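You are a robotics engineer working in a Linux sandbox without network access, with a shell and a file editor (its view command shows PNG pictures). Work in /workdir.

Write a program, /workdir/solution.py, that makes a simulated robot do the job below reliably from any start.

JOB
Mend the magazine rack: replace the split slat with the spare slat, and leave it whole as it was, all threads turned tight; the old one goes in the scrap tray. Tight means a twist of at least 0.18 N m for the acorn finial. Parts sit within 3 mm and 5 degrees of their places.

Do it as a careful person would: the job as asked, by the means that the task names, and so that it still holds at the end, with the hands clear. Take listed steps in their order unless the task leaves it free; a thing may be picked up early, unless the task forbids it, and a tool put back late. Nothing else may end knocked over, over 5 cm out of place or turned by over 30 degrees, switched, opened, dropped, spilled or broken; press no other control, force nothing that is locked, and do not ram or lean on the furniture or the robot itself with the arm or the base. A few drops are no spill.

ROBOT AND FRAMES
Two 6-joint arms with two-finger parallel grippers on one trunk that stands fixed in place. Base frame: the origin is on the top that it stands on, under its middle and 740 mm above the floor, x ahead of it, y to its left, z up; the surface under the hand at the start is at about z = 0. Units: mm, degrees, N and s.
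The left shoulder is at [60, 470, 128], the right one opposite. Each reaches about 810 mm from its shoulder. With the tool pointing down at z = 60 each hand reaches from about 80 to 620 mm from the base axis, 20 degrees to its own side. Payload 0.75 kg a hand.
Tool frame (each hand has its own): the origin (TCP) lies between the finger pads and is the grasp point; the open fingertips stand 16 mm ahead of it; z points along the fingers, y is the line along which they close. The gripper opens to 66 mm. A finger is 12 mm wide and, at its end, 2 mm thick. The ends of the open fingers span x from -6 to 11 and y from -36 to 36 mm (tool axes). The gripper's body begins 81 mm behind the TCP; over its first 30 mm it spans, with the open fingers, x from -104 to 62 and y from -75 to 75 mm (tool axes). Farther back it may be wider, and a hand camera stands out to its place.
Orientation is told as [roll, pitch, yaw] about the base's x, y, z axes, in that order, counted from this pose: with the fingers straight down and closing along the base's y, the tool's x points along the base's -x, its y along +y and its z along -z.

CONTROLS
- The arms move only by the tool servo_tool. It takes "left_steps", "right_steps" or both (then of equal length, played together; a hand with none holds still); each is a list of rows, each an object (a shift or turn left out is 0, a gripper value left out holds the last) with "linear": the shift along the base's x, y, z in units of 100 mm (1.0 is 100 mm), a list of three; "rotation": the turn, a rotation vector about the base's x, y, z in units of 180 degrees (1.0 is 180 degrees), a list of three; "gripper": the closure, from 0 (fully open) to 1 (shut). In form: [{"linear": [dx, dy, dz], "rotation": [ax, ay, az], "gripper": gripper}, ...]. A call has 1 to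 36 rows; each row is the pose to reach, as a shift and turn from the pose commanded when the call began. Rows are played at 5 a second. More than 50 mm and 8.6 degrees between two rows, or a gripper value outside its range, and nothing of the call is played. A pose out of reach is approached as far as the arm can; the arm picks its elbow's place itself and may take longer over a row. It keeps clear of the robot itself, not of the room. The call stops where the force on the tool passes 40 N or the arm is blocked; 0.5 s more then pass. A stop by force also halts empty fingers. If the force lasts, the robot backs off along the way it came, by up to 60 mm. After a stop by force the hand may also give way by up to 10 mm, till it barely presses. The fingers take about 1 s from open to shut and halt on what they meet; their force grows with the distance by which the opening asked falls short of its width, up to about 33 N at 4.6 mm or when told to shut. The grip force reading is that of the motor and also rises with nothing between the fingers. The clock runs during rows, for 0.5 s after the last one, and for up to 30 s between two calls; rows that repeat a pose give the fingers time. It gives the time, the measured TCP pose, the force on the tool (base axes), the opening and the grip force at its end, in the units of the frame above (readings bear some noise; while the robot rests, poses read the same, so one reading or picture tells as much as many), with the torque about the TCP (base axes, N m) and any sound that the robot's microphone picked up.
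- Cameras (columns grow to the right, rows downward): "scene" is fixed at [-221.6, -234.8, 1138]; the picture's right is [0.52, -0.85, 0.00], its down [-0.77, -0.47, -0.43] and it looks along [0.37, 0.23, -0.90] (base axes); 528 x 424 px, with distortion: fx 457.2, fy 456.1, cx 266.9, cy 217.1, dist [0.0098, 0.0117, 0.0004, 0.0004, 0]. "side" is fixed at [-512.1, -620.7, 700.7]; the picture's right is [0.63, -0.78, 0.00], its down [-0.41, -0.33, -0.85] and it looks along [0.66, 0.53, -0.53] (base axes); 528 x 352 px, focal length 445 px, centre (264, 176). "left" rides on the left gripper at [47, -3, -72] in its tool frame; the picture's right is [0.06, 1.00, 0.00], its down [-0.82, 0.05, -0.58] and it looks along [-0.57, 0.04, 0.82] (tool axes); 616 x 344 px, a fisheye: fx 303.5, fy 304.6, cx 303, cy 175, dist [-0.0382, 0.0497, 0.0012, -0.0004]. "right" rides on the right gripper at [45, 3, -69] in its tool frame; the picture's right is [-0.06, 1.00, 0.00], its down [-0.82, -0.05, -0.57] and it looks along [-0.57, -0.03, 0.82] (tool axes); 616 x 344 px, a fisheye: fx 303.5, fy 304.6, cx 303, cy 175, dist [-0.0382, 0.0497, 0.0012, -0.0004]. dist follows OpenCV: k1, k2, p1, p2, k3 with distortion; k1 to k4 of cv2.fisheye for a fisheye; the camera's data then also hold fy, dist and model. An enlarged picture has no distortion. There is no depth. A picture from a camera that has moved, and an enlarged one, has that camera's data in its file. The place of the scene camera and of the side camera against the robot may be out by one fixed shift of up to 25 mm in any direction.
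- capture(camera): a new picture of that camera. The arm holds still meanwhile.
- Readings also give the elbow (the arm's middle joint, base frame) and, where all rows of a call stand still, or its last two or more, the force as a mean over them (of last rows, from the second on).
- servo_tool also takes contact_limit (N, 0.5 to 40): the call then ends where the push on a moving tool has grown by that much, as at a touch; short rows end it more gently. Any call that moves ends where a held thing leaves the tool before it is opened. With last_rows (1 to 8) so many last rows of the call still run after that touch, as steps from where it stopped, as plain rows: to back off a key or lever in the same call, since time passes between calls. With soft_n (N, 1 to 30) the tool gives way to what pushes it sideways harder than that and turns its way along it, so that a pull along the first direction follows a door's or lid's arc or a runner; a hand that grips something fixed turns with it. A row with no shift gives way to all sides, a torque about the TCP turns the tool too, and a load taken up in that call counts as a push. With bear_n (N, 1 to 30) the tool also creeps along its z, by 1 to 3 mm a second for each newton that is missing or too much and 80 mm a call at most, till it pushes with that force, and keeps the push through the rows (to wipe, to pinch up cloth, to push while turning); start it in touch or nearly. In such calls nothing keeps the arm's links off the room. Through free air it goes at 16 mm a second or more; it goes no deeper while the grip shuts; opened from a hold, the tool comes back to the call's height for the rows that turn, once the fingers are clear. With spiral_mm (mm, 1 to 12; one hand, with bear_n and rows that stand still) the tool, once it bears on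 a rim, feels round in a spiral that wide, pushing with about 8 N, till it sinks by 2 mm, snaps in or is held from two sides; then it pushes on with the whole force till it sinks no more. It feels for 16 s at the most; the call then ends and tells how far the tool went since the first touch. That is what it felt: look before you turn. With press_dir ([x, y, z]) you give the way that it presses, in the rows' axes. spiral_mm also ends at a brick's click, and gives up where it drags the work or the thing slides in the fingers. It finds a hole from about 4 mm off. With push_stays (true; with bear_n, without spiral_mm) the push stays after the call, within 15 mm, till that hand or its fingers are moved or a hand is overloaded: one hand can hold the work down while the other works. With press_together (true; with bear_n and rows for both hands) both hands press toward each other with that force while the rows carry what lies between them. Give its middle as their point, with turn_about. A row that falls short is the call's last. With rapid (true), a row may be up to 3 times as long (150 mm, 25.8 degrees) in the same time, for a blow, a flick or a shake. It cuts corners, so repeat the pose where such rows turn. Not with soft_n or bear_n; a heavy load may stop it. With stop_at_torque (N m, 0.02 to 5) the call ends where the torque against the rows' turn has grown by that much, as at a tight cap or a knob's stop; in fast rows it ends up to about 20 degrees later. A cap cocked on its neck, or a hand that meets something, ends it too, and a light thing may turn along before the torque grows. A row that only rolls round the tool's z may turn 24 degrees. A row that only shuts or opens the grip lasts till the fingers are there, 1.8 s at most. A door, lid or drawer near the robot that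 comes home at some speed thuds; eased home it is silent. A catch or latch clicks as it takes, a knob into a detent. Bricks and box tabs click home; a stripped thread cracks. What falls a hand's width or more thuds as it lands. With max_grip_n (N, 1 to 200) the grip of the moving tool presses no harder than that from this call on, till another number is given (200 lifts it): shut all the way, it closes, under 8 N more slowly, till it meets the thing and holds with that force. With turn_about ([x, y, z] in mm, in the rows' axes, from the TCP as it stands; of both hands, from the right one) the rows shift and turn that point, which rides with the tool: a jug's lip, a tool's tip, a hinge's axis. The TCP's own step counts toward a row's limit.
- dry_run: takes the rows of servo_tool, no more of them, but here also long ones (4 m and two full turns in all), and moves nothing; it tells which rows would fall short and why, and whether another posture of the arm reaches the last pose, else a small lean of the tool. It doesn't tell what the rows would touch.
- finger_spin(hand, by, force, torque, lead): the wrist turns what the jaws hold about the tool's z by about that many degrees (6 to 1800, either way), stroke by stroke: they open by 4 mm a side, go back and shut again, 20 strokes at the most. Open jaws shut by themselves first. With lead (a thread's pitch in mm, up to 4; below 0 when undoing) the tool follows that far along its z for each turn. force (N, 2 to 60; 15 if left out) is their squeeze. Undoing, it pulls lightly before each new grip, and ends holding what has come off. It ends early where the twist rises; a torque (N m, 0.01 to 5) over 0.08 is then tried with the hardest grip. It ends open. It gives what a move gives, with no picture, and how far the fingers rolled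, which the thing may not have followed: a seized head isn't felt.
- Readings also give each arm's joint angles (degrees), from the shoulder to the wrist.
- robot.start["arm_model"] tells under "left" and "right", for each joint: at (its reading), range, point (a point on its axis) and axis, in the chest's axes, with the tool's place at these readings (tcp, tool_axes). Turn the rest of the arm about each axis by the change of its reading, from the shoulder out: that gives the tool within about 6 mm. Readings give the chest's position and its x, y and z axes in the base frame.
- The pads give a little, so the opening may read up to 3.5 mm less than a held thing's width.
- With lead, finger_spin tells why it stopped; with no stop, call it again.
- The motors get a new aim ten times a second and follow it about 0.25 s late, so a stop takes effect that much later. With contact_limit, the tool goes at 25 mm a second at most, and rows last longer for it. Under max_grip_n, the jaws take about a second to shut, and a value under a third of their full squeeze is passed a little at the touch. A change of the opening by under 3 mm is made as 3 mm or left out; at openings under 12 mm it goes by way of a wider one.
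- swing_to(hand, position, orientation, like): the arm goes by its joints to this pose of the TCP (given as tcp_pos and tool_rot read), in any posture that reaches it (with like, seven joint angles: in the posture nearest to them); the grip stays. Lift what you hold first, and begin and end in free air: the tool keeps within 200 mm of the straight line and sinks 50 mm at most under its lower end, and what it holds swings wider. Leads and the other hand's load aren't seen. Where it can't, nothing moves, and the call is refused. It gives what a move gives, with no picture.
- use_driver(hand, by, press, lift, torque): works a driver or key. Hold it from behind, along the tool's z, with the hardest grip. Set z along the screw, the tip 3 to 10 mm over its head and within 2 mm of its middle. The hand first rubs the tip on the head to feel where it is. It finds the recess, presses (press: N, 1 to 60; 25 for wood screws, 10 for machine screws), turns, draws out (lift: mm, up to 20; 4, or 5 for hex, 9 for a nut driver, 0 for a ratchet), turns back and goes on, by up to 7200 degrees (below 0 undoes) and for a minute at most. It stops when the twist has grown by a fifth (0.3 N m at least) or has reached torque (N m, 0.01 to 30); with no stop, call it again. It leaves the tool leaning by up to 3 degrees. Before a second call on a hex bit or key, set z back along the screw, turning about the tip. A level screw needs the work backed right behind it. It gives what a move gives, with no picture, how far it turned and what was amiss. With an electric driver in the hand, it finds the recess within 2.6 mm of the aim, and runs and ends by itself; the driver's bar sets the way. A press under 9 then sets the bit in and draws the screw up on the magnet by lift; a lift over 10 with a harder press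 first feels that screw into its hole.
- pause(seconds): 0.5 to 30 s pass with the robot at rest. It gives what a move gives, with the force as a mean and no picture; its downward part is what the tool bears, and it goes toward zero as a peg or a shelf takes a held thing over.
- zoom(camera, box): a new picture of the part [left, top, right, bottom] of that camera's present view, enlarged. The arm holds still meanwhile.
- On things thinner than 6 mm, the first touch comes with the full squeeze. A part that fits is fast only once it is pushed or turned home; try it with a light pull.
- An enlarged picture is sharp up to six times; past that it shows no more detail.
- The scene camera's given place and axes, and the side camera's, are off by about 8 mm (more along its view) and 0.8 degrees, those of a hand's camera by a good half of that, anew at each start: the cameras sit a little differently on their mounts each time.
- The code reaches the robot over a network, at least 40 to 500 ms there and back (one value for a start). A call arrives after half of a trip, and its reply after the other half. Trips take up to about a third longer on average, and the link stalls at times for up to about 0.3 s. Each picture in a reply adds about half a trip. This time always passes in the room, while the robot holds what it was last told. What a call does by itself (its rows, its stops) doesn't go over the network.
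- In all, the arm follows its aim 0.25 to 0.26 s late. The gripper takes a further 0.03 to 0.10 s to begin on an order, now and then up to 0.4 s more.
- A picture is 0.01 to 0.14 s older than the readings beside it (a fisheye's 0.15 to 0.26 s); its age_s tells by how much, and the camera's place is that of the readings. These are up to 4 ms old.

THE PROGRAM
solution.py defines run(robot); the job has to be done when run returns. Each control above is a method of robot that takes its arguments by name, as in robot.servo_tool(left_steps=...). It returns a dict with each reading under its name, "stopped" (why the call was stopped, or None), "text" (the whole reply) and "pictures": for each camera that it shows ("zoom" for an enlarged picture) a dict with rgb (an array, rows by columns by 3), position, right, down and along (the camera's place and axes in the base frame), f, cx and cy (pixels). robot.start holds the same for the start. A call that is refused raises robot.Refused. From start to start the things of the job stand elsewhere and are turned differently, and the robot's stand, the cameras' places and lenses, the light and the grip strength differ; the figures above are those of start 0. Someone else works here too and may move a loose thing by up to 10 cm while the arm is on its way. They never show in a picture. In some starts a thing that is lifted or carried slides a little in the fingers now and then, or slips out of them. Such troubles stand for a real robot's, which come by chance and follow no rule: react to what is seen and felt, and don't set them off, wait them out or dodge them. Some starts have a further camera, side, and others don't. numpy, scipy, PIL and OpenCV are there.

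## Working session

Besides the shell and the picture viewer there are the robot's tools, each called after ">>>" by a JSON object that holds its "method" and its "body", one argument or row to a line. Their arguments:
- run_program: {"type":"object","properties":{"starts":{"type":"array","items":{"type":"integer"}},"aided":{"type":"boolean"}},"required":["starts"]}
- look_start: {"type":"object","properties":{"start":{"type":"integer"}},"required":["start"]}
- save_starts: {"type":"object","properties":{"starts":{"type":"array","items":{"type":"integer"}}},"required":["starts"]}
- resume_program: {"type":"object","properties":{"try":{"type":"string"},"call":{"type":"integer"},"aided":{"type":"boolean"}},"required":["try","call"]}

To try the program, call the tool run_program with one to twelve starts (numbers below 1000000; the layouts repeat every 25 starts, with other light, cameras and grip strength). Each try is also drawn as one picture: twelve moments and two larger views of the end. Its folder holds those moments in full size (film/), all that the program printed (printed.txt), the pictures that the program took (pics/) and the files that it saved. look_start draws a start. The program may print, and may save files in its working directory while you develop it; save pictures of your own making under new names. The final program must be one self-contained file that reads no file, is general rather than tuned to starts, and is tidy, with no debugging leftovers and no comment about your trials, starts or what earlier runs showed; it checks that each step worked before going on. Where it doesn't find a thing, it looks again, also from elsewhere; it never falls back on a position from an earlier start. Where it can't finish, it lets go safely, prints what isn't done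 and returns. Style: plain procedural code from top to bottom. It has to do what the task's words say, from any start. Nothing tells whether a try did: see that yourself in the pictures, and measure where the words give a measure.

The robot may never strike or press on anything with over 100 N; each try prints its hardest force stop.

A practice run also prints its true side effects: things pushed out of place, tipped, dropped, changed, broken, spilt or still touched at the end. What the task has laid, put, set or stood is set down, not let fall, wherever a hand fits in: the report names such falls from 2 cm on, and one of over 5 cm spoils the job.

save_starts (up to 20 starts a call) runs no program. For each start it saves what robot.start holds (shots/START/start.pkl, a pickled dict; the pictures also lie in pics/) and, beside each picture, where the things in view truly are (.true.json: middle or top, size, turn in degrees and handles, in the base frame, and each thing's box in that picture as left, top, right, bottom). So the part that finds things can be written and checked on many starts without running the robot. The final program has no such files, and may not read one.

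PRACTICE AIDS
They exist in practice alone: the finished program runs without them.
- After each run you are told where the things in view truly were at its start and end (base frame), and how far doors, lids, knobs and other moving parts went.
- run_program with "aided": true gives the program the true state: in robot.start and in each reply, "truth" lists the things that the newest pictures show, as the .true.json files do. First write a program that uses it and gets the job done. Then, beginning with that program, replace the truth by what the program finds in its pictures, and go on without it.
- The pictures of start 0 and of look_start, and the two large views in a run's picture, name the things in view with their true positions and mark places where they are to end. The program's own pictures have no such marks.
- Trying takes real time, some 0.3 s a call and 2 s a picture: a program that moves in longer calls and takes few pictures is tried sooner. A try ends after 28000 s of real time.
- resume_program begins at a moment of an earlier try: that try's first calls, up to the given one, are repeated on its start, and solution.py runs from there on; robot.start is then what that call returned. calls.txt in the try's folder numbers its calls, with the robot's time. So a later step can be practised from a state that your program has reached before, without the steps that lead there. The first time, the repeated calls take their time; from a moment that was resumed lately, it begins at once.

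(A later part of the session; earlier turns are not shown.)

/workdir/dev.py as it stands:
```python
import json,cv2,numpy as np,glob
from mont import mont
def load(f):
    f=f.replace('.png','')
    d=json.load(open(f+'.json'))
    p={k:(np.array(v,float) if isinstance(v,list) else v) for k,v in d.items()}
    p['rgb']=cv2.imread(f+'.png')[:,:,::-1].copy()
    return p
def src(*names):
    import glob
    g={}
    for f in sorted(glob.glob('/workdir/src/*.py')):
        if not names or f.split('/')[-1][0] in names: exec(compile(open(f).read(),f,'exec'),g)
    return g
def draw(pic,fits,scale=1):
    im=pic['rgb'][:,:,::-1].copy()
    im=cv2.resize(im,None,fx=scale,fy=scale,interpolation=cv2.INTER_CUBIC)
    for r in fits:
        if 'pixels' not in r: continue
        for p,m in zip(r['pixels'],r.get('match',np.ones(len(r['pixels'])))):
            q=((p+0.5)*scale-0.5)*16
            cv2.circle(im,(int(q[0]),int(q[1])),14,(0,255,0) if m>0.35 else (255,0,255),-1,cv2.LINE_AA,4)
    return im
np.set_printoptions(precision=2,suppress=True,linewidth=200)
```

```bash
cd /workdir && ls && wc -l src/*.py && cat devrun.py && cat solution.py
```

```text
DUMP
__pycache__
ba.py
cal.pkl
dev.py
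dev_solution.py
devrun.py
e1.py
e2.py
e3.py
e4.py
e5.py
ed.py
lay.py
lib0.py
lint.py
mont.py
pics
runs
shots
solution.py
src
src_v1
src_v2
src_v3
src_v4
st.py
start0
summ.py
t1.py
t10.py
t11.py
t12.py
t13.py
t14.py
t15.py
t16.py
t17.py
t18.py
t19.py
t2.py
t20.py
t21.py
t22.py
t23.py
t24.py
t25.py
t26.py
t3.py
t4.py
t5.py
t6.py
t7.py
t8.py
t9.py
tr.py
v
  125 src/a_geom.py
  203 src/b_fit.py
  100 src/c_things.py
  255 src/d_world.py
  201 src/e_motion.py
  149 src/f_find.py
  142 src/g_room.py
  494 src/h_skills.py
  102 src/i_job.py
 1771 total
"""Development harness: loads src/*.py and supplies tracing."""
import glob,pickle,cv2,numpy as np,time
from dev import draw
np.set_printoptions(precision=2,suppress=True,linewidth=220)
G={}
LOG=[None];N=[0]
def log(*a):
    if LOG[0] is None: LOG[0]=open('log.txt','w')
    print(*a,file=LOG[0],flush=True)
def TRACE(world,picture,name,found,step,surprise,good):
    N[0]+=1
    cam=world['parent']['picture']
    log('  see %03d'%N[0],cam,'f%d'%picture['f'],name,'share %.2f n %d'%(found['share'],found['count']),'step',step,'sur %.1f'%surprise,'sd',np.sqrt(np.abs(np.diag(found['cover']))),'' if good else 'REJECTED')
    cv2.imwrite('fit%03d.jpg'%N[0],draw(picture,[found]))
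def MOVED(world,hand,goal,stopped,change,angles,lag):
    T=G['located'](world,hand);r=world['reading']
    log('mv %.0f'%r['clock'],hand[0],goal[:3,3].round(1),'err',(T[:3,3]-goal[:3,3]).round(1),G['turn_of'](T[:3,:3]@goal[:3,:3].T).round(1),'dq',(world['angles'][hand]-angles).round(1),'F',r[hand+'_contact_force'],'o',r[hand+'_opening'],stopped or '','' if world['sure'][hand] else '?')
G.update(TRACE=TRACE,MOVED=MOVED,log=log)
for f in sorted(glob.glob('/workdir/src/*.py')): exec(compile(open(f).read(),f,'exec'),G)
_fit=G['fit']
def fit(picture,solids,guess,freedom,others=(),spacing=6.0):
    r=_fit(picture,solids,guess,freedom,others,spacing)
    if os.path.exists('/workdir/DUMP'):
        with open('fits.pkl','ab') as o: pickle.dump((N[0]+1,CALLS[0],{k:v for k,v in picture.items() if k not in('rgb','colours')},solids,guess,freedom,others,spacing,r['pose'],r['share']),o)
    return r
G['fit']=fit
def save(world,name):
    pickle.dump({k:v for k,v in world.items() if k!='robot'},open(name+'.pkl','wb'))
    log('SAVED',name,'clock',world['reading']['clock'])
def restore(robot,path):
    w=pickle.load(open(path,'rb'));w['robot']=robot
    return w
G.update(save=save,restore=restore)
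def truth(reply,name):
    t=reply['truth'];t=t['things'] if isinstance(t,dict) else t
    return [x for x in t if x['name']==name]
G['truth']=truth

import traceback,types,json,os
CALLS=[0]
def proxy(robot,hook=None):
    P=types.SimpleNamespace(start=robot.start,Refused=robot.Refused)
    def wrap(n):
        f=getattr(robot,n)
        def g(**k):
            CALLS[0]+=1
            r=f(**k)
            LAST[0]=r
            if r.get('truth'):
                t=r['truth'];t=t['things'] if isinstance(t,dict) else t
                with open('truth.jsonl','a') as o: o.write(json.dumps([CALLS[0],N[0],[(x['name'],x['centre'],x['yaw'],x.get('tilt')) for x in t if 'centre' in x]])+'\n')
            if r.get('stopped'): log('STOPPED call',CALLS[0],r['stopped'])
            if r.get('sound') or 'heard' in r.get('text','') or 'microphone' in r.get('text',''): log('SOUND',r.get('sound'),[l for l in r['text'].split('\n') if 'heard' in l or 'sound' in l or 'microphone' in l])
            return r
        return g
    for n in ('servo_tool','capture','zoom','swing_to','dry_run','finger_spin','pause'): setattr(P,n,wrap(n))
    return P
LAST=[None]
STEPS=['survey','bring_rack_into_reach','handle','put_rack_back'];DEPTH=[0]
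def drive(robot,resume=None,until=99,after=None):
    """resume: path of a stepNN.pkl"""
    P=proxy(robot); k=[0]; first=0
    if resume:
        w=restore(P,resume); first=w['_step']; CALLS[0]=w['_call']
    else: w=G['new_world'](P)
    def wrap(n,f):
        def g(world,*a):
            if DEPTH[0]: return f(world,*a)
            k[0]+=1
            if k[0]<=first: return
            if k[0]>until: raise StopIteration
            log('=== STEP',k[0],n,a[:1],'call',CALLS[0],'clock',world['reading']['clock'])
            DEPTH[0]=1; r=f(world,*a); DEPTH[0]=0
            world['_step']=k[0];world['_call']=CALLS[0]
            save(world,'step%02d'%k[0]); log('   at call',CALLS[0])
            return r
        return g
    for n in STEPS:
        if n in G: G[n]=wrap(n,G[n])
    try: G['mend'](w); print('DONE clock',w['reading']['clock'])
    except StopIteration: print('until',k[0]-1,'call',CALLS[0])
    except Exception as e:
        log(traceback.format_exc()); print('FAILED step',k[0],'call',CALLS[0],repr(e)[:300]); w['_call']=CALLS[0]; w['_step']=k[0]; save(w,'fail')
        return w
    if after: after(w)
    return w
import sys; sys.path.insert(0,'/workdir')
import devrun
def run(robot): devrun.drive(robot)
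```

```bash
cd /workdir && cat src/a_geom.py src/b_fit.py src/c_things.py
```

```text
import cv2
import numpy as np
from scipy.ndimage import gaussian_filter1d
from scipy.optimize import least_squares
from scipy.spatial import ConvexHull
from scipy.spatial.transform import Rotation

# ---------------------------------------------------------------- poses (4 x 4, mm and degrees)

X, Y, Z = np.eye(3)
FINGERS_DOWN = np.diag([-1.0, 1.0, -1.0])
FINGERS_DOWN_4 = np.diag([-1.0, 1.0, -1.0, 1])


def turn(vector):
    return cv2.Rodrigues(np.radians(np.asarray(vector, float)))[0]


def turn_of(matrix):
    return Rotation.from_matrix(matrix[:3, :3]).as_rotvec(degrees=True)


def pose(place=(0, 0, 0), axes=None):
    result = np.eye(4)
    result[:3, 3] = place
    if axes is not None:
        result[:3, :3] = axes
    return result


def shift(x=0.0, y=0.0, z=0.0):
    return pose((x, y, z))


def spin(vector, about=(0, 0, 0)):
    axes = turn(vector)
    return pose(about - axes @ np.asarray(about, float), axes)


def inverse(frame):
    return pose(-frame[:3, :3].T @ frame[:3, 3], frame[:3, :3].T)


def carry(frame, points):
    return np.asarray(points, float) @ frame[:3, :3].T + frame[:3, 3]


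def nudged(frame, step):
    """The frame shifted by step[:3] and turned by step[3:], in its own axes."""
    return frame @ pose(step[:3], turn(step[3:]))


def offset(frame, other):
    """The step that nudges frame into other."""
    between = inverse(frame) @ other
    return np.r_[between[:3, 3], turn_of(between)]


def heading(frame):
    return np.degrees(np.arctan2(frame[1, 0], frame[0, 0]))


def upright(x, y, z, yaw):
    return pose((x, y, z), turn(Z * yaw))


def unit(vectors):
    return vectors / np.maximum(np.linalg.norm(vectors, axis=-1, keepdims=True), 1e-9)


def wrapped(angle, period=360.0):
    return (angle + period / 2) % period - period / 2


# ---------------------------------------------------------------- cameras

def stated_pose(picture):
    axes = np.column_stack([picture["right"], picture["down"], picture["along"]])
    return pose(picture["position"], Rotation.from_matrix(axes).as_matrix())


def project(picture, points):
    """Pixels of points that are given in the camera's axes."""
    x, y, z = np.moveaxis(np.asarray(points, float), -1, 0)
    k = picture.get("dist", np.zeros(5))
    if picture.get("model") == "fisheye":
        radius = np.maximum(np.hypot(x, y), 1e-9)
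        a = np.minimum(np.arctan2(radius, z), 1.6)
        scale = a * (1 + k[0] * a ** 2 + k[1] * a ** 4 + k[2] * a ** 6 + k[3] * a ** 8) / radius
        u, v = x * scale, y * scale
    else:
        x, y = np.clip(np.array([x, y]) / np.maximum(z, 1e-3), -3, 3)
        r2 = x * x + y * y
        scale = 1 + k[0] * r2 + k[1] * r2 ** 2
        u = x * scale + 2 * k[2] * x * y + k[3] * (r2 + 2 * x * x)
        v = y * scale + k[2] * (r2 + 2 * y * y) + 2 * k[3] * x * y
    f = picture["f"]
    return np.stack([f * u + picture["cx"] - 0.5, picture.get("fy", f) * v + picture["cy"] - 0.5], -1)


def inside(picture, pixels, margin=0):
    rows, columns = picture["rgb"].shape[:2]
    return np.all((pixels >= margin) & (pixels <= np.array([columns, rows]) - 1 - margin), axis=-1)


def sample(image, pixels):
    flat = np.asarray(pixels, np.float32).reshape(-1, 2)
    grid = np.resize(flat, (len(flat) // 512 + 1, 512, 2))
    values = cv2.remap(image, grid, None, cv2.INTER_LINEAR, borderMode=cv2.BORDER_REPLICATE)
    return values.reshape((-1,) + image.shape[2:])[:len(flat)].reshape(pixels.shape[:-1] + image.shape[2:])


# From the logarithms of red, green and blue to brightness, redness and yellowness.
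SHADES = np.array([[0.3, 1, 0], [0.5, -1, 1], [0.2, 0, -1]], np.float32)


def colours(picture):
    if "colours" not in picture:
        picture["colours"] = picture["rgb"].astype(np.float32)
    return picture["colours"]


def shades(picture):
    """Brightness, redness and yellowness, on a scale that the light's strength does not change."""
    return np.log(colours(picture) + 14) @ SHADES

# ---------------------------------------------------------------- convex solids and their outlines

AIR, WALNUT, ASH, STEEL, RED, PAPER, ROBOT = range(7)


def solid(corners, stuff, bevel=0.0):
    corners = np.asarray(corners, float)
    hull = ConvexHull(corners)
    planes, face = np.unique(hull.equations.round(4) + 0.0, axis=0, return_inverse=True)
    ends, faces = [], []
    for facet, neighbours in enumerate(hull.neighbors):
        for k, other in enumerate(neighbours):
            if face[facet] < face[other]:
                ends.append(corners[np.delete(hull.simplices[facet], k)])
                faces.append((face[facet], face[other]))
    return {"planes": planes, "ends": np.array(ends), "faces": np.array(faces), "stuff": stuff, "bevel": bevel}


def block(xs, ys, zs, stuff, bevel=0.0):
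    return solid([(x, y, z) for x in xs for y in ys for z in zs], stuff, bevel)


def lathed(profile, stuff, sides=20):
    angles = np.arange(sides) * 2 * np.pi / sides
    return solid([(r * np.cos(a), r * np.sin(a), z) for r, z in profile for a in angles], stuff)


def placed(solids, frame):
    result = []
    for part in solids:
        planes = part["planes"] @ inverse(frame)
        result.append(dict(part, planes=planes, ends=carry(frame, part["ends"])))
    return result


def cast(solids, rays):
    """Distance, stuff and face normal of what each ray from the origin meets first."""
    distance = np.full(len(rays), 1e6)
    stuff = np.full(len(rays), AIR)
    normal = np.zeros((len(rays), 3))
    for part in solids:
        planes = part["planes"]
        rate = rays @ planes[:, :3].T
        reach = -planes[:, 3] / np.where(np.abs(rate) < 1e-9, 1e-9, rate)
        entries = np.where(rate < -1e-9, reach, -1e9)
        entry = entries.max(1)
        hit = (entry < np.where(rate >= -1e-9, reach, 1e9).min(1)) & (entry > 0) & (entry < distance)
        distance[hit], stuff[hit] = entry[hit], part["stuff"]
        normal[hit] = planes[entries[hit].argmax(1), :3]
    return distance, stuff, normal


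def outline(picture, solids, others, spacing):
    """Points on the edges of solids (camera's axes) that should show, and the stuff on each side."""
    points, tangents, owners = [], [], []
    for number, part in enumerate(solids):
        facing = part["planes"][part["faces"], 3] > 0
        normals = part["planes"][part["faces"], :3]
        sharp = np.sum(normals[:, 0] * normals[:, 1], 1) < 0.6
        rim = facing[:, 0] != facing[:, 1]
        keep = rim | (facing[:, 0] & sharp)
        start, span = part["ends"][keep, 0], np.diff(part["ends"][keep], axis=1)[:, 0]
        angle = np.linalg.norm(unit(start + span) - unit(start), axis=1)
        count = np.clip(np.round(angle * picture["f"] / spacing), 1, 150).astype(int)
        edge = np.repeat(np.arange(len(count)), count)
        share = (np.arange(len(edge)) - np.repeat(np.cumsum(count) - count, count) + 0.5) / count[edge]
        near, far = (np.linalg.norm(p, axis=1)[edge] for p in (start, start + span))
        share = share * near / (share * near + (1 - share) * far)
        point, tangent = start[edge] + span[edge] * share[:, None], unit(span)[edge]
        both = normals[keep].sum(1)[edge]
        outward = unit(np.cross(point, tangent))
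        outward *= np.sign(np.sum(outward * both, 1))[:, None]
        rounding = np.where(rim[keep][edge, None], outward, unit(both)) - both
        points.append(point + part["bevel"] * rounding)
        tangents.append(tangent)
        owners.append(np.column_stack([point, np.full(len(edge), number)]))
    points, tangents, owners = np.vstack(points), np.vstack(tangents), np.vstack(owners)
    keep = inside(picture, project(picture, points), 4) & (points[:, 2] > 15)
    points, tangents, owners = points[keep], tangents[keep], owners[keep]
    corners = owners[:, :3]
    depth = np.linalg.norm(corners, axis=1)
    across = unit(np.cross(corners, tangents))
    gap = across * (depth * 1.2 / picture["f"])[:, None]
    scene = solids + others
    seen = cast(scene, unit(corners))[0] > depth - 0.6
    (d0, s0, n0), (d1, s1, n1) = (cast(scene, unit(corners + sign * gap)) for sign in (-1, 1))
    flush = (s0 == s1) & (np.sum(n0 * n1, 1) > 0.9) & (np.abs(d0 - d1) < 0.15 * depth)
    fingers = np.array([part["stuff"] == ROBOT for part in solids])[owners[:, 3].astype(int)]
    keep = seen & ~flush & np.where(fingers, s0 != s1, (s0 != ROBOT) & (s1 != ROBOT)) & (np.minimum(d0, d1) < depth + 30)
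    return {"points": points[keep], "tangents": tangents[keep], "across": across[keep],
            "before": s0[keep], "behind": s1[keep], "owner": owners[keep, 3].astype(int)}


# ---------------------------------------------------------------- fitting outlines to a picture

# Typical brightness, redness and yellowness of each stuff, against the bench.
LOOKS = np.array([[0, 0, 0], [-0.7, 0.35, 0.15], [0.0, 0.12, 0.35], [0, 0, -0.1], [-0.5, 1.0, -0.05], [0.4, -0.03, -0.08],
                  [-1.2, 0, -0.1]])
CHANNEL_WEIGHT = np.array([1.0, 2.5, 2.0])


def edge_evidence(picture, edges, reach):
    """Looks across each expected edge; gives its pixel, its normal, and the places and strengths of steps."""
    points = edges["points"]
    pixels = project(picture, points)
    along = unit(project(picture, points + 0.2 * edges["tangents"]) - pixels)
    normal = along[:, ::-1] * [1, -1]
    normal *= np.sign(np.sum(normal * (project(picture, points + 0.2 * edges["across"]) - pixels), 1))[:, None]
    steps = np.arange(-reach - 3, reach + 4)
    line = pixels[:, None] + steps[:, None] * normal[:, None]
    rows = np.array([sample(colours(picture), line + k * along[:, None]) for k in (-2, 0, 2)])
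    level = gaussian_filter1d(rows.mean(0), 0.9, axis=1) + 14
    steep = gaussian_filter1d(rows.mean(0), 0.9, axis=1, order=1)
    slope = steep / level @ SHADES * CHANNEL_WEIGHT
    size = np.linalg.norm(slope, axis=2)
    steep = np.linalg.norm(steep @ SHADES * CHANNEL_WEIGHT, axis=2)
    askew = gaussian_filter1d(rows[2] - rows[0], 0.9, axis=1) / level @ SHADES * CHANNEL_WEIGHT
    askew = np.linalg.norm(askew, axis=2) / 4
    expected = unit((LOOKS[edges["behind"]] - LOOKS[edges["before"]]) * CHANNEL_WEIGHT)
    agreement = np.einsum("nsc,nc->ns", unit(slope), expected)
    trust = np.where((edges["before"] == edges["behind"])[:, None], 0.35, np.clip(0.55 + 0.6 * agreement, 0.15, 1))
    strength = trust * size ** 2 / (size ** 2 + 0.05 ** 2) * np.exp(-(askew / (0.4 * size + 1e-6)) ** 2)
    left, middle, right = steep[:, 2:-4], steep[:, 3:-3], steep[:, 4:-2]
    peak = (middle >= left) & (middle > right) & inside(picture, line[:, 3:-3], 2)
    place = steps[3:-3] + 0.5 * (left - right) / np.minimum(left - 2 * middle + right, -1e-6)
    strength = np.where(peak, strength[:, 3:-3], 0)
    best = np.argsort(-strength, axis=1)[:, :2 + reach // 3]
    return pixels, normal, np.take_along_axis(place, best, 1), np.take_along_axis(strength, best, 1)


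def support(moves, places, strengths, blur):
    """How well edges that are moved by so many pixels meet a step, and the steps that they meet."""
    match = strengths * np.exp(-0.5 * ((places - moves[..., None]) / blur) ** 2)
    best = match.argmax(-1)[..., None]
    return np.take_along_axis(match, best, -1)[..., 0], np.take_along_axis(np.broadcast_to(places, match.shape), best, -1)[..., 0]


def settle(slopes, places, strengths, guesses, centre, blurs, worth):
    """Climbs from each guess to the nearest best fit; gives the best of them and its information."""
    for blur in blurs:
        weight, target = support(guesses @ slopes.T, places, strengths, blur)
        weight = weight * worth / blur ** 2
        information = np.einsum("gn,ni,nj->gij", weight, slopes, slopes, optimize=True) + np.eye(len(centre))
        guesses = np.linalg.solve(information, ((weight * target) @ slopes + centre)[..., None])[..., 0]
    scores = support(guesses @ slopes.T, places, strengths, blurs[-1])[0].sum(1) * worth
    best = np.argmax(scores - 0.5 * np.sum((guesses - centre) ** 2, 1))
    return guesses[best], information[best]


def fit(picture, solids, guess, freedom, others=(), spacing=6.0, worth=0.25):
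    """Fits the pose of solids in the camera's axes.

    The columns of freedom are the steps (see nudged) by which the guess may well be wrong.
    Gives the pose, the share of the outline that was found, and the covariance of the step."""
    random = np.random.default_rng(0)
    state = np.zeros(freedom.shape[1])
    spread = np.eye(len(state))
    result = {"pose": guess, "share": 0.0, "count": 0, "cover": freedom @ freedom.T}
    for stage in range(5):
        frame = nudged(guess, freedom @ state)
        edges = outline(picture, placed(solids, frame), list(others), spacing)
        if len(edges["points"]) < 8:
            return result
        own = carry(inverse(frame), edges["points"])
        flow = np.stack([project(picture, carry(nudged(guess, freedom @ (state + step)), own))
                         for step in 0.01 * np.eye(len(state))], -1)
        flow = (flow - project(picture, edges["points"])[..., None]) / 0.01
        doubt = np.percentile(np.linalg.norm(flow @ spread, axis=(1, 2)), 70)
        reach = int(np.clip(2.5 * doubt + 2, 4, 60))
        pixels, normal, places, strengths = edge_evidence(picture, edges, reach)
        slopes = np.einsum("nc,nck->nk", normal, flow)
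        guesses = np.zeros((1, len(state)))
        if doubt > 1.5:
            trials = np.vstack([guesses, random.normal(size=(2500, len(state))) @ spread.T])
            few = random.permutation(len(slopes))[:250]
            grid = np.arange(-reach, reach + 1.0)
            blur = max(1.5, doubt / 6)
            table = support(np.repeat(grid[:, None], len(few), 1), places[few], strengths[few], blur)[0]
            index = np.clip(np.round(trials @ slopes[few].T).astype(int) + reach, 0, 2 * reach)
            rank = np.argsort(-table[index, np.arange(len(few))].sum(1))
            guesses = np.vstack([guesses, trials[rank[:24]]])
        blurs = np.geomspace(max(1.2, doubt / 5), 0.8, 12)
        step, information = settle(slopes, places, strengths, guesses, -state, blurs, worth)
        state = state + step
        spread = spread * min(0.35, 4 / max(doubt, 1e-3))
        if doubt <= 1.5 and np.abs(slopes @ step).max() < 1.5:
            break
    match = support(slopes @ step, places, strengths, 0.9)[0]
    ideal = np.where(edges["before"] == edges["behind"], 0.35, 1.0)
    return {"pose": nudged(guess, freedom @ state), "share": match.sum() / ideal.sum(), "count": match.sum(),
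            "cover": freedom @ np.linalg.inv(information) @ freedom.T,
            "edges": edges, "pixels": pixels + normal * (slopes @ step)[:, None], "match": match / ideal,
            "miss": support(slopes @ step, places, strengths, 2.0)[1] - slopes @ step, "normal": normal}


def freedom_about(frame, pivot, shifts, turns):
    """Steps of frame for shifts along, and turns about, the axes of pivot (both in the same axes)."""
    steps = np.diag(np.r_[np.broadcast_to(shifts, 3), np.broadcast_to(turns, 3)].astype(float))
    steps = steps[np.diag(steps) > 0]
    between = inverse(pivot) @ frame
    return np.column_stack([offset(frame, nudged(pivot, 0.01 * step) @ between) / 0.01 for step in steps])


# ---------------------------------------------------------------- the shapes of the things

HAND_BODY = [block(*spans, ROBOT) for spans in (
    ((-32, 32), (-76, 76), (-112, -78)), ((-106, -25), (-26, 26), (-145, -80)),
    ((30, 64), (-18, 18), (-100, -58)), ((-40, 40), (-40, 40), (-235, -110)))]


def finger_solids(opening):
    """The two blades of a gripper in its tool frame, then all that lies behind them."""
    blade = [(7.7, 0, 16), (7.7, 2, 16), (-2, 0, 16), (-2, 2, 16), (15, 3.6, -20), (15, 17.5, -20),
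             (-29.5, 7.7, -60), (-29.5, 25, -60), (15, 7.7, -60)]
    bulge = [(18 + 11 * np.cos(a), y, -30 + 11 * np.sin(a)) for a in np.arange(8) * np.pi / 4 for y in (5, 33)]
    root = [(x, y, z) for x in (-20, 20) for y, z in ((12, -25), (20, -25), (12, -60), (40, -60))]
    return [solid((np.array(shape) + Y * opening / 2) * [1, side, 1], ROBOT)
            for shape in (blade, bulge, root) for side in (-1, 1)] + HAND_BODY


# A slat's frame has its origin in the middle, y along it and z up; so has the rail's.
SLAT_END, SLAT_HEIGHT = 130.0, 24.85
SLAT = [block((-6, 6), (-108, 108), (-9.4, 9.4), ASH, 0.6)] + [
    solid([(x, side * y, up * z) for x in (-6, 6) for up in (-1, 1)
           for y, z in ((108, 10.4), (110, 12.4), (128, 12.4), (130, 10.4))], ASH, 0.4) for side in (-1, 1)]
RAIL = [block((-16, 16), (-156, 156), (-8, 8), WALNUT, 1.0)]
# A finial's frame has its origin in the middle of its foot.
FINIAL = [lathed(profile, WALNUT) for profile in (
    [(11, 0), (11, 3.8), (9.2, 7.6)], [(9.2, 7.6), (11.2, 12.5)], [(11.2, 12.5), (14.1, 15.2), (14.1, 26.2), (10.7, 33.1), (3.6, 38)])]
TRAY_FLOOR = 4.0
TRAY = [block((-60, 60), (-155, 155), (0, TRAY_FLOOR), RED)] + [
    block(xs, ys, (TRAY_FLOOR, 35), RED) for side in (-1, 1)
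    for xs, ys in (((side * 57, side * 60), (-155, 155)), ((-57, 57), (side * 152, side * 155)))]
# The leaflet leans back on a stand; its frame has its origin under the middle of its lower edge.
LEAFLET = placed([block((0, 1.5), (-210, 210), (0, 303), PAPER)], shift(2, 0, 3) @ spin(Y * 30))

# The rack's frame has its origin on the bench, under the middle of the side that comes apart; x points
# to the other side.
DEPTH, POST_Y, POST_TOP, RAIL_TOP, STUD_TOP, SLAT_FLOOR = 124.0, 136.0, 196.0, 212.0, 222.7, 44.0
LOOSE_GAP, PITCH = 6.0, 1.0
STUD = [lathed([(2.9, POST_TOP), (2.9, STUD_TOP - 1.2), (1.9, STUD_TOP)], STEEL, 12)]


def kind(name):
    return name.split()[-1]


def slat_seat(level):
    return shift(z=SLAT_FLOOR + (level + 0.5) * SLAT_HEIGHT)


# Where each part that comes off belongs, from the first to come off to the last.
SEATS = {"right finial": shift(0, -POST_Y, RAIL_TOP), "left finial": shift(0, POST_Y, RAIL_TOP), "top rail": shift(z=POST_TOP + 8),
         **{f"number {level + 1} slat": slat_seat(level) for level in range(5, -1, -1)}}


def rack_solids(fitted):
    """The frame of the rack with those of its parts that are fitted."""
    slats = sum(kind(name) == "slat" for name in fitted)
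    parts = [block((7, DEPTH - 7), (-126, 126), (18, 24), ASH)]
    for x in (0, DEPTH):
        parts.append(block((x - 7, x + 7), (-122, 122), (18, 44), WALNUT, 1.0))
    for side, finial in ((-1, "right finial"), (1, "left finial")):
        y = side * POST_Y
        parts.append(block((DEPTH - 14, DEPTH + 14), (y - 14, y + 14), (0, POST_TOP), WALNUT, 1.0))
        parts.append(block((-14, 14), (side * 130.8, side * 150), (0, POST_TOP), WALNUT, 1.0))
        parts += [block(xs, (side * 122, side * 130.8), (0, POST_TOP), WALNUT, 1.0) for xs in ((-14, -6.3), (6.3, 14))]
        parts += [block((14, DEPTH - 14), (y - 7, y + 7), zs, WALNUT, 1.0) for zs in ((18, 44), (156, 182))]
        parts.append(block((DEPTH / 2 - 20, DEPTH / 2 + 20), (y - 4, y + 4), (44, 156), ASH, 0.5))
        parts += placed(FINIAL, shift(DEPTH, y, RAIL_TOP))
        parts += placed(FINIAL, SEATS[finial]) if finial in fitted else placed(STUD, shift(y=y))
    parts += placed(RAIL, shift(DEPTH, 0, POST_TOP + 8))
    parts += [block((x - 6, x + 6), (-130, 130), (47, SLAT_FLOOR + count * SLAT_HEIGHT - 3), ASH, 0.6)
              for x, count in ((0, slats), (DEPTH, 6)) if count]
    if "top rail" in fitted:
        parts += placed(RAIL, SEATS["top rail"])
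    elif slats:
        parts += placed(SLAT[1:], slat_seat(slats - 1))
    return parts


# For each kind of thing: one convex solid that holds it, the height of its origin when it stands on the
# bench, and its stuff with the flat patches (frame, half width, half length) by which it is spotted.
BULK = {"slat": block((-6, 6), (-130, 130), (-12.4, 12.4), ASH), "rail": RAIL[0],
        "finial": block((-14, 14), (-14, 14), (0, 38), WALNUT), "tray": block((-60, 60), (-155, 155), (0, 35), RED),
        "rack": block((-16, DEPTH + 16), (-156, 156), (0, 250), WALNUT),
        "leaflet": solid([(x, y, z) for y in (-210, 210) for x, z in ((0, 0), (193, 0), (150, 266), (160, 266))], PAPER)}
STANDS_AT = {"slat": 12.4, "rail": 8.0, "finial": 0.0, "tray": 0.0, "rack": 0.0, "leaflet": 0.0}
PATCHES = {"slat": (ASH, [(shift(z=3), 2, 124)]), "rail": (WALNUT, [(shift(z=4), 11, 150)]),
           "finial": (WALNUT, [(shift(z=20), 7, 7)]), "tray": (RED, [(shift(z=20), 52, 147)]),
           "rack": (WALNUT, [(shift(x, 0, 206), 11, 150) for x in (0, DEPTH)]),
           "leaflet": (PAPER, [(shift(78, 0, 134) @ spin(-Y * 60), 144, 203)])}
BARS = ("slat", "rail")
# The opening that the fingers read on each kind of part, and the height of the grip over its origin.
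WIDTH = {"slat": 10.8, "rail": 31.1, "finial": 26.2}
GRIP_HEIGHT = {"slat": 8.0, "rail": 10.5, "finial": 25.0}
SHAPES = {"slat": SLAT, "rail": RAIL, "finial": FINIAL, "tray": TRAY, "leaflet": LEAFLET}


def edge_points(solids, spacing=20.0):
    return np.vstack([np.linspace(first, last, int(np.linalg.norm(last - first) / spacing) + 2)
                      for part in solids for first, last in part["ends"]])
```

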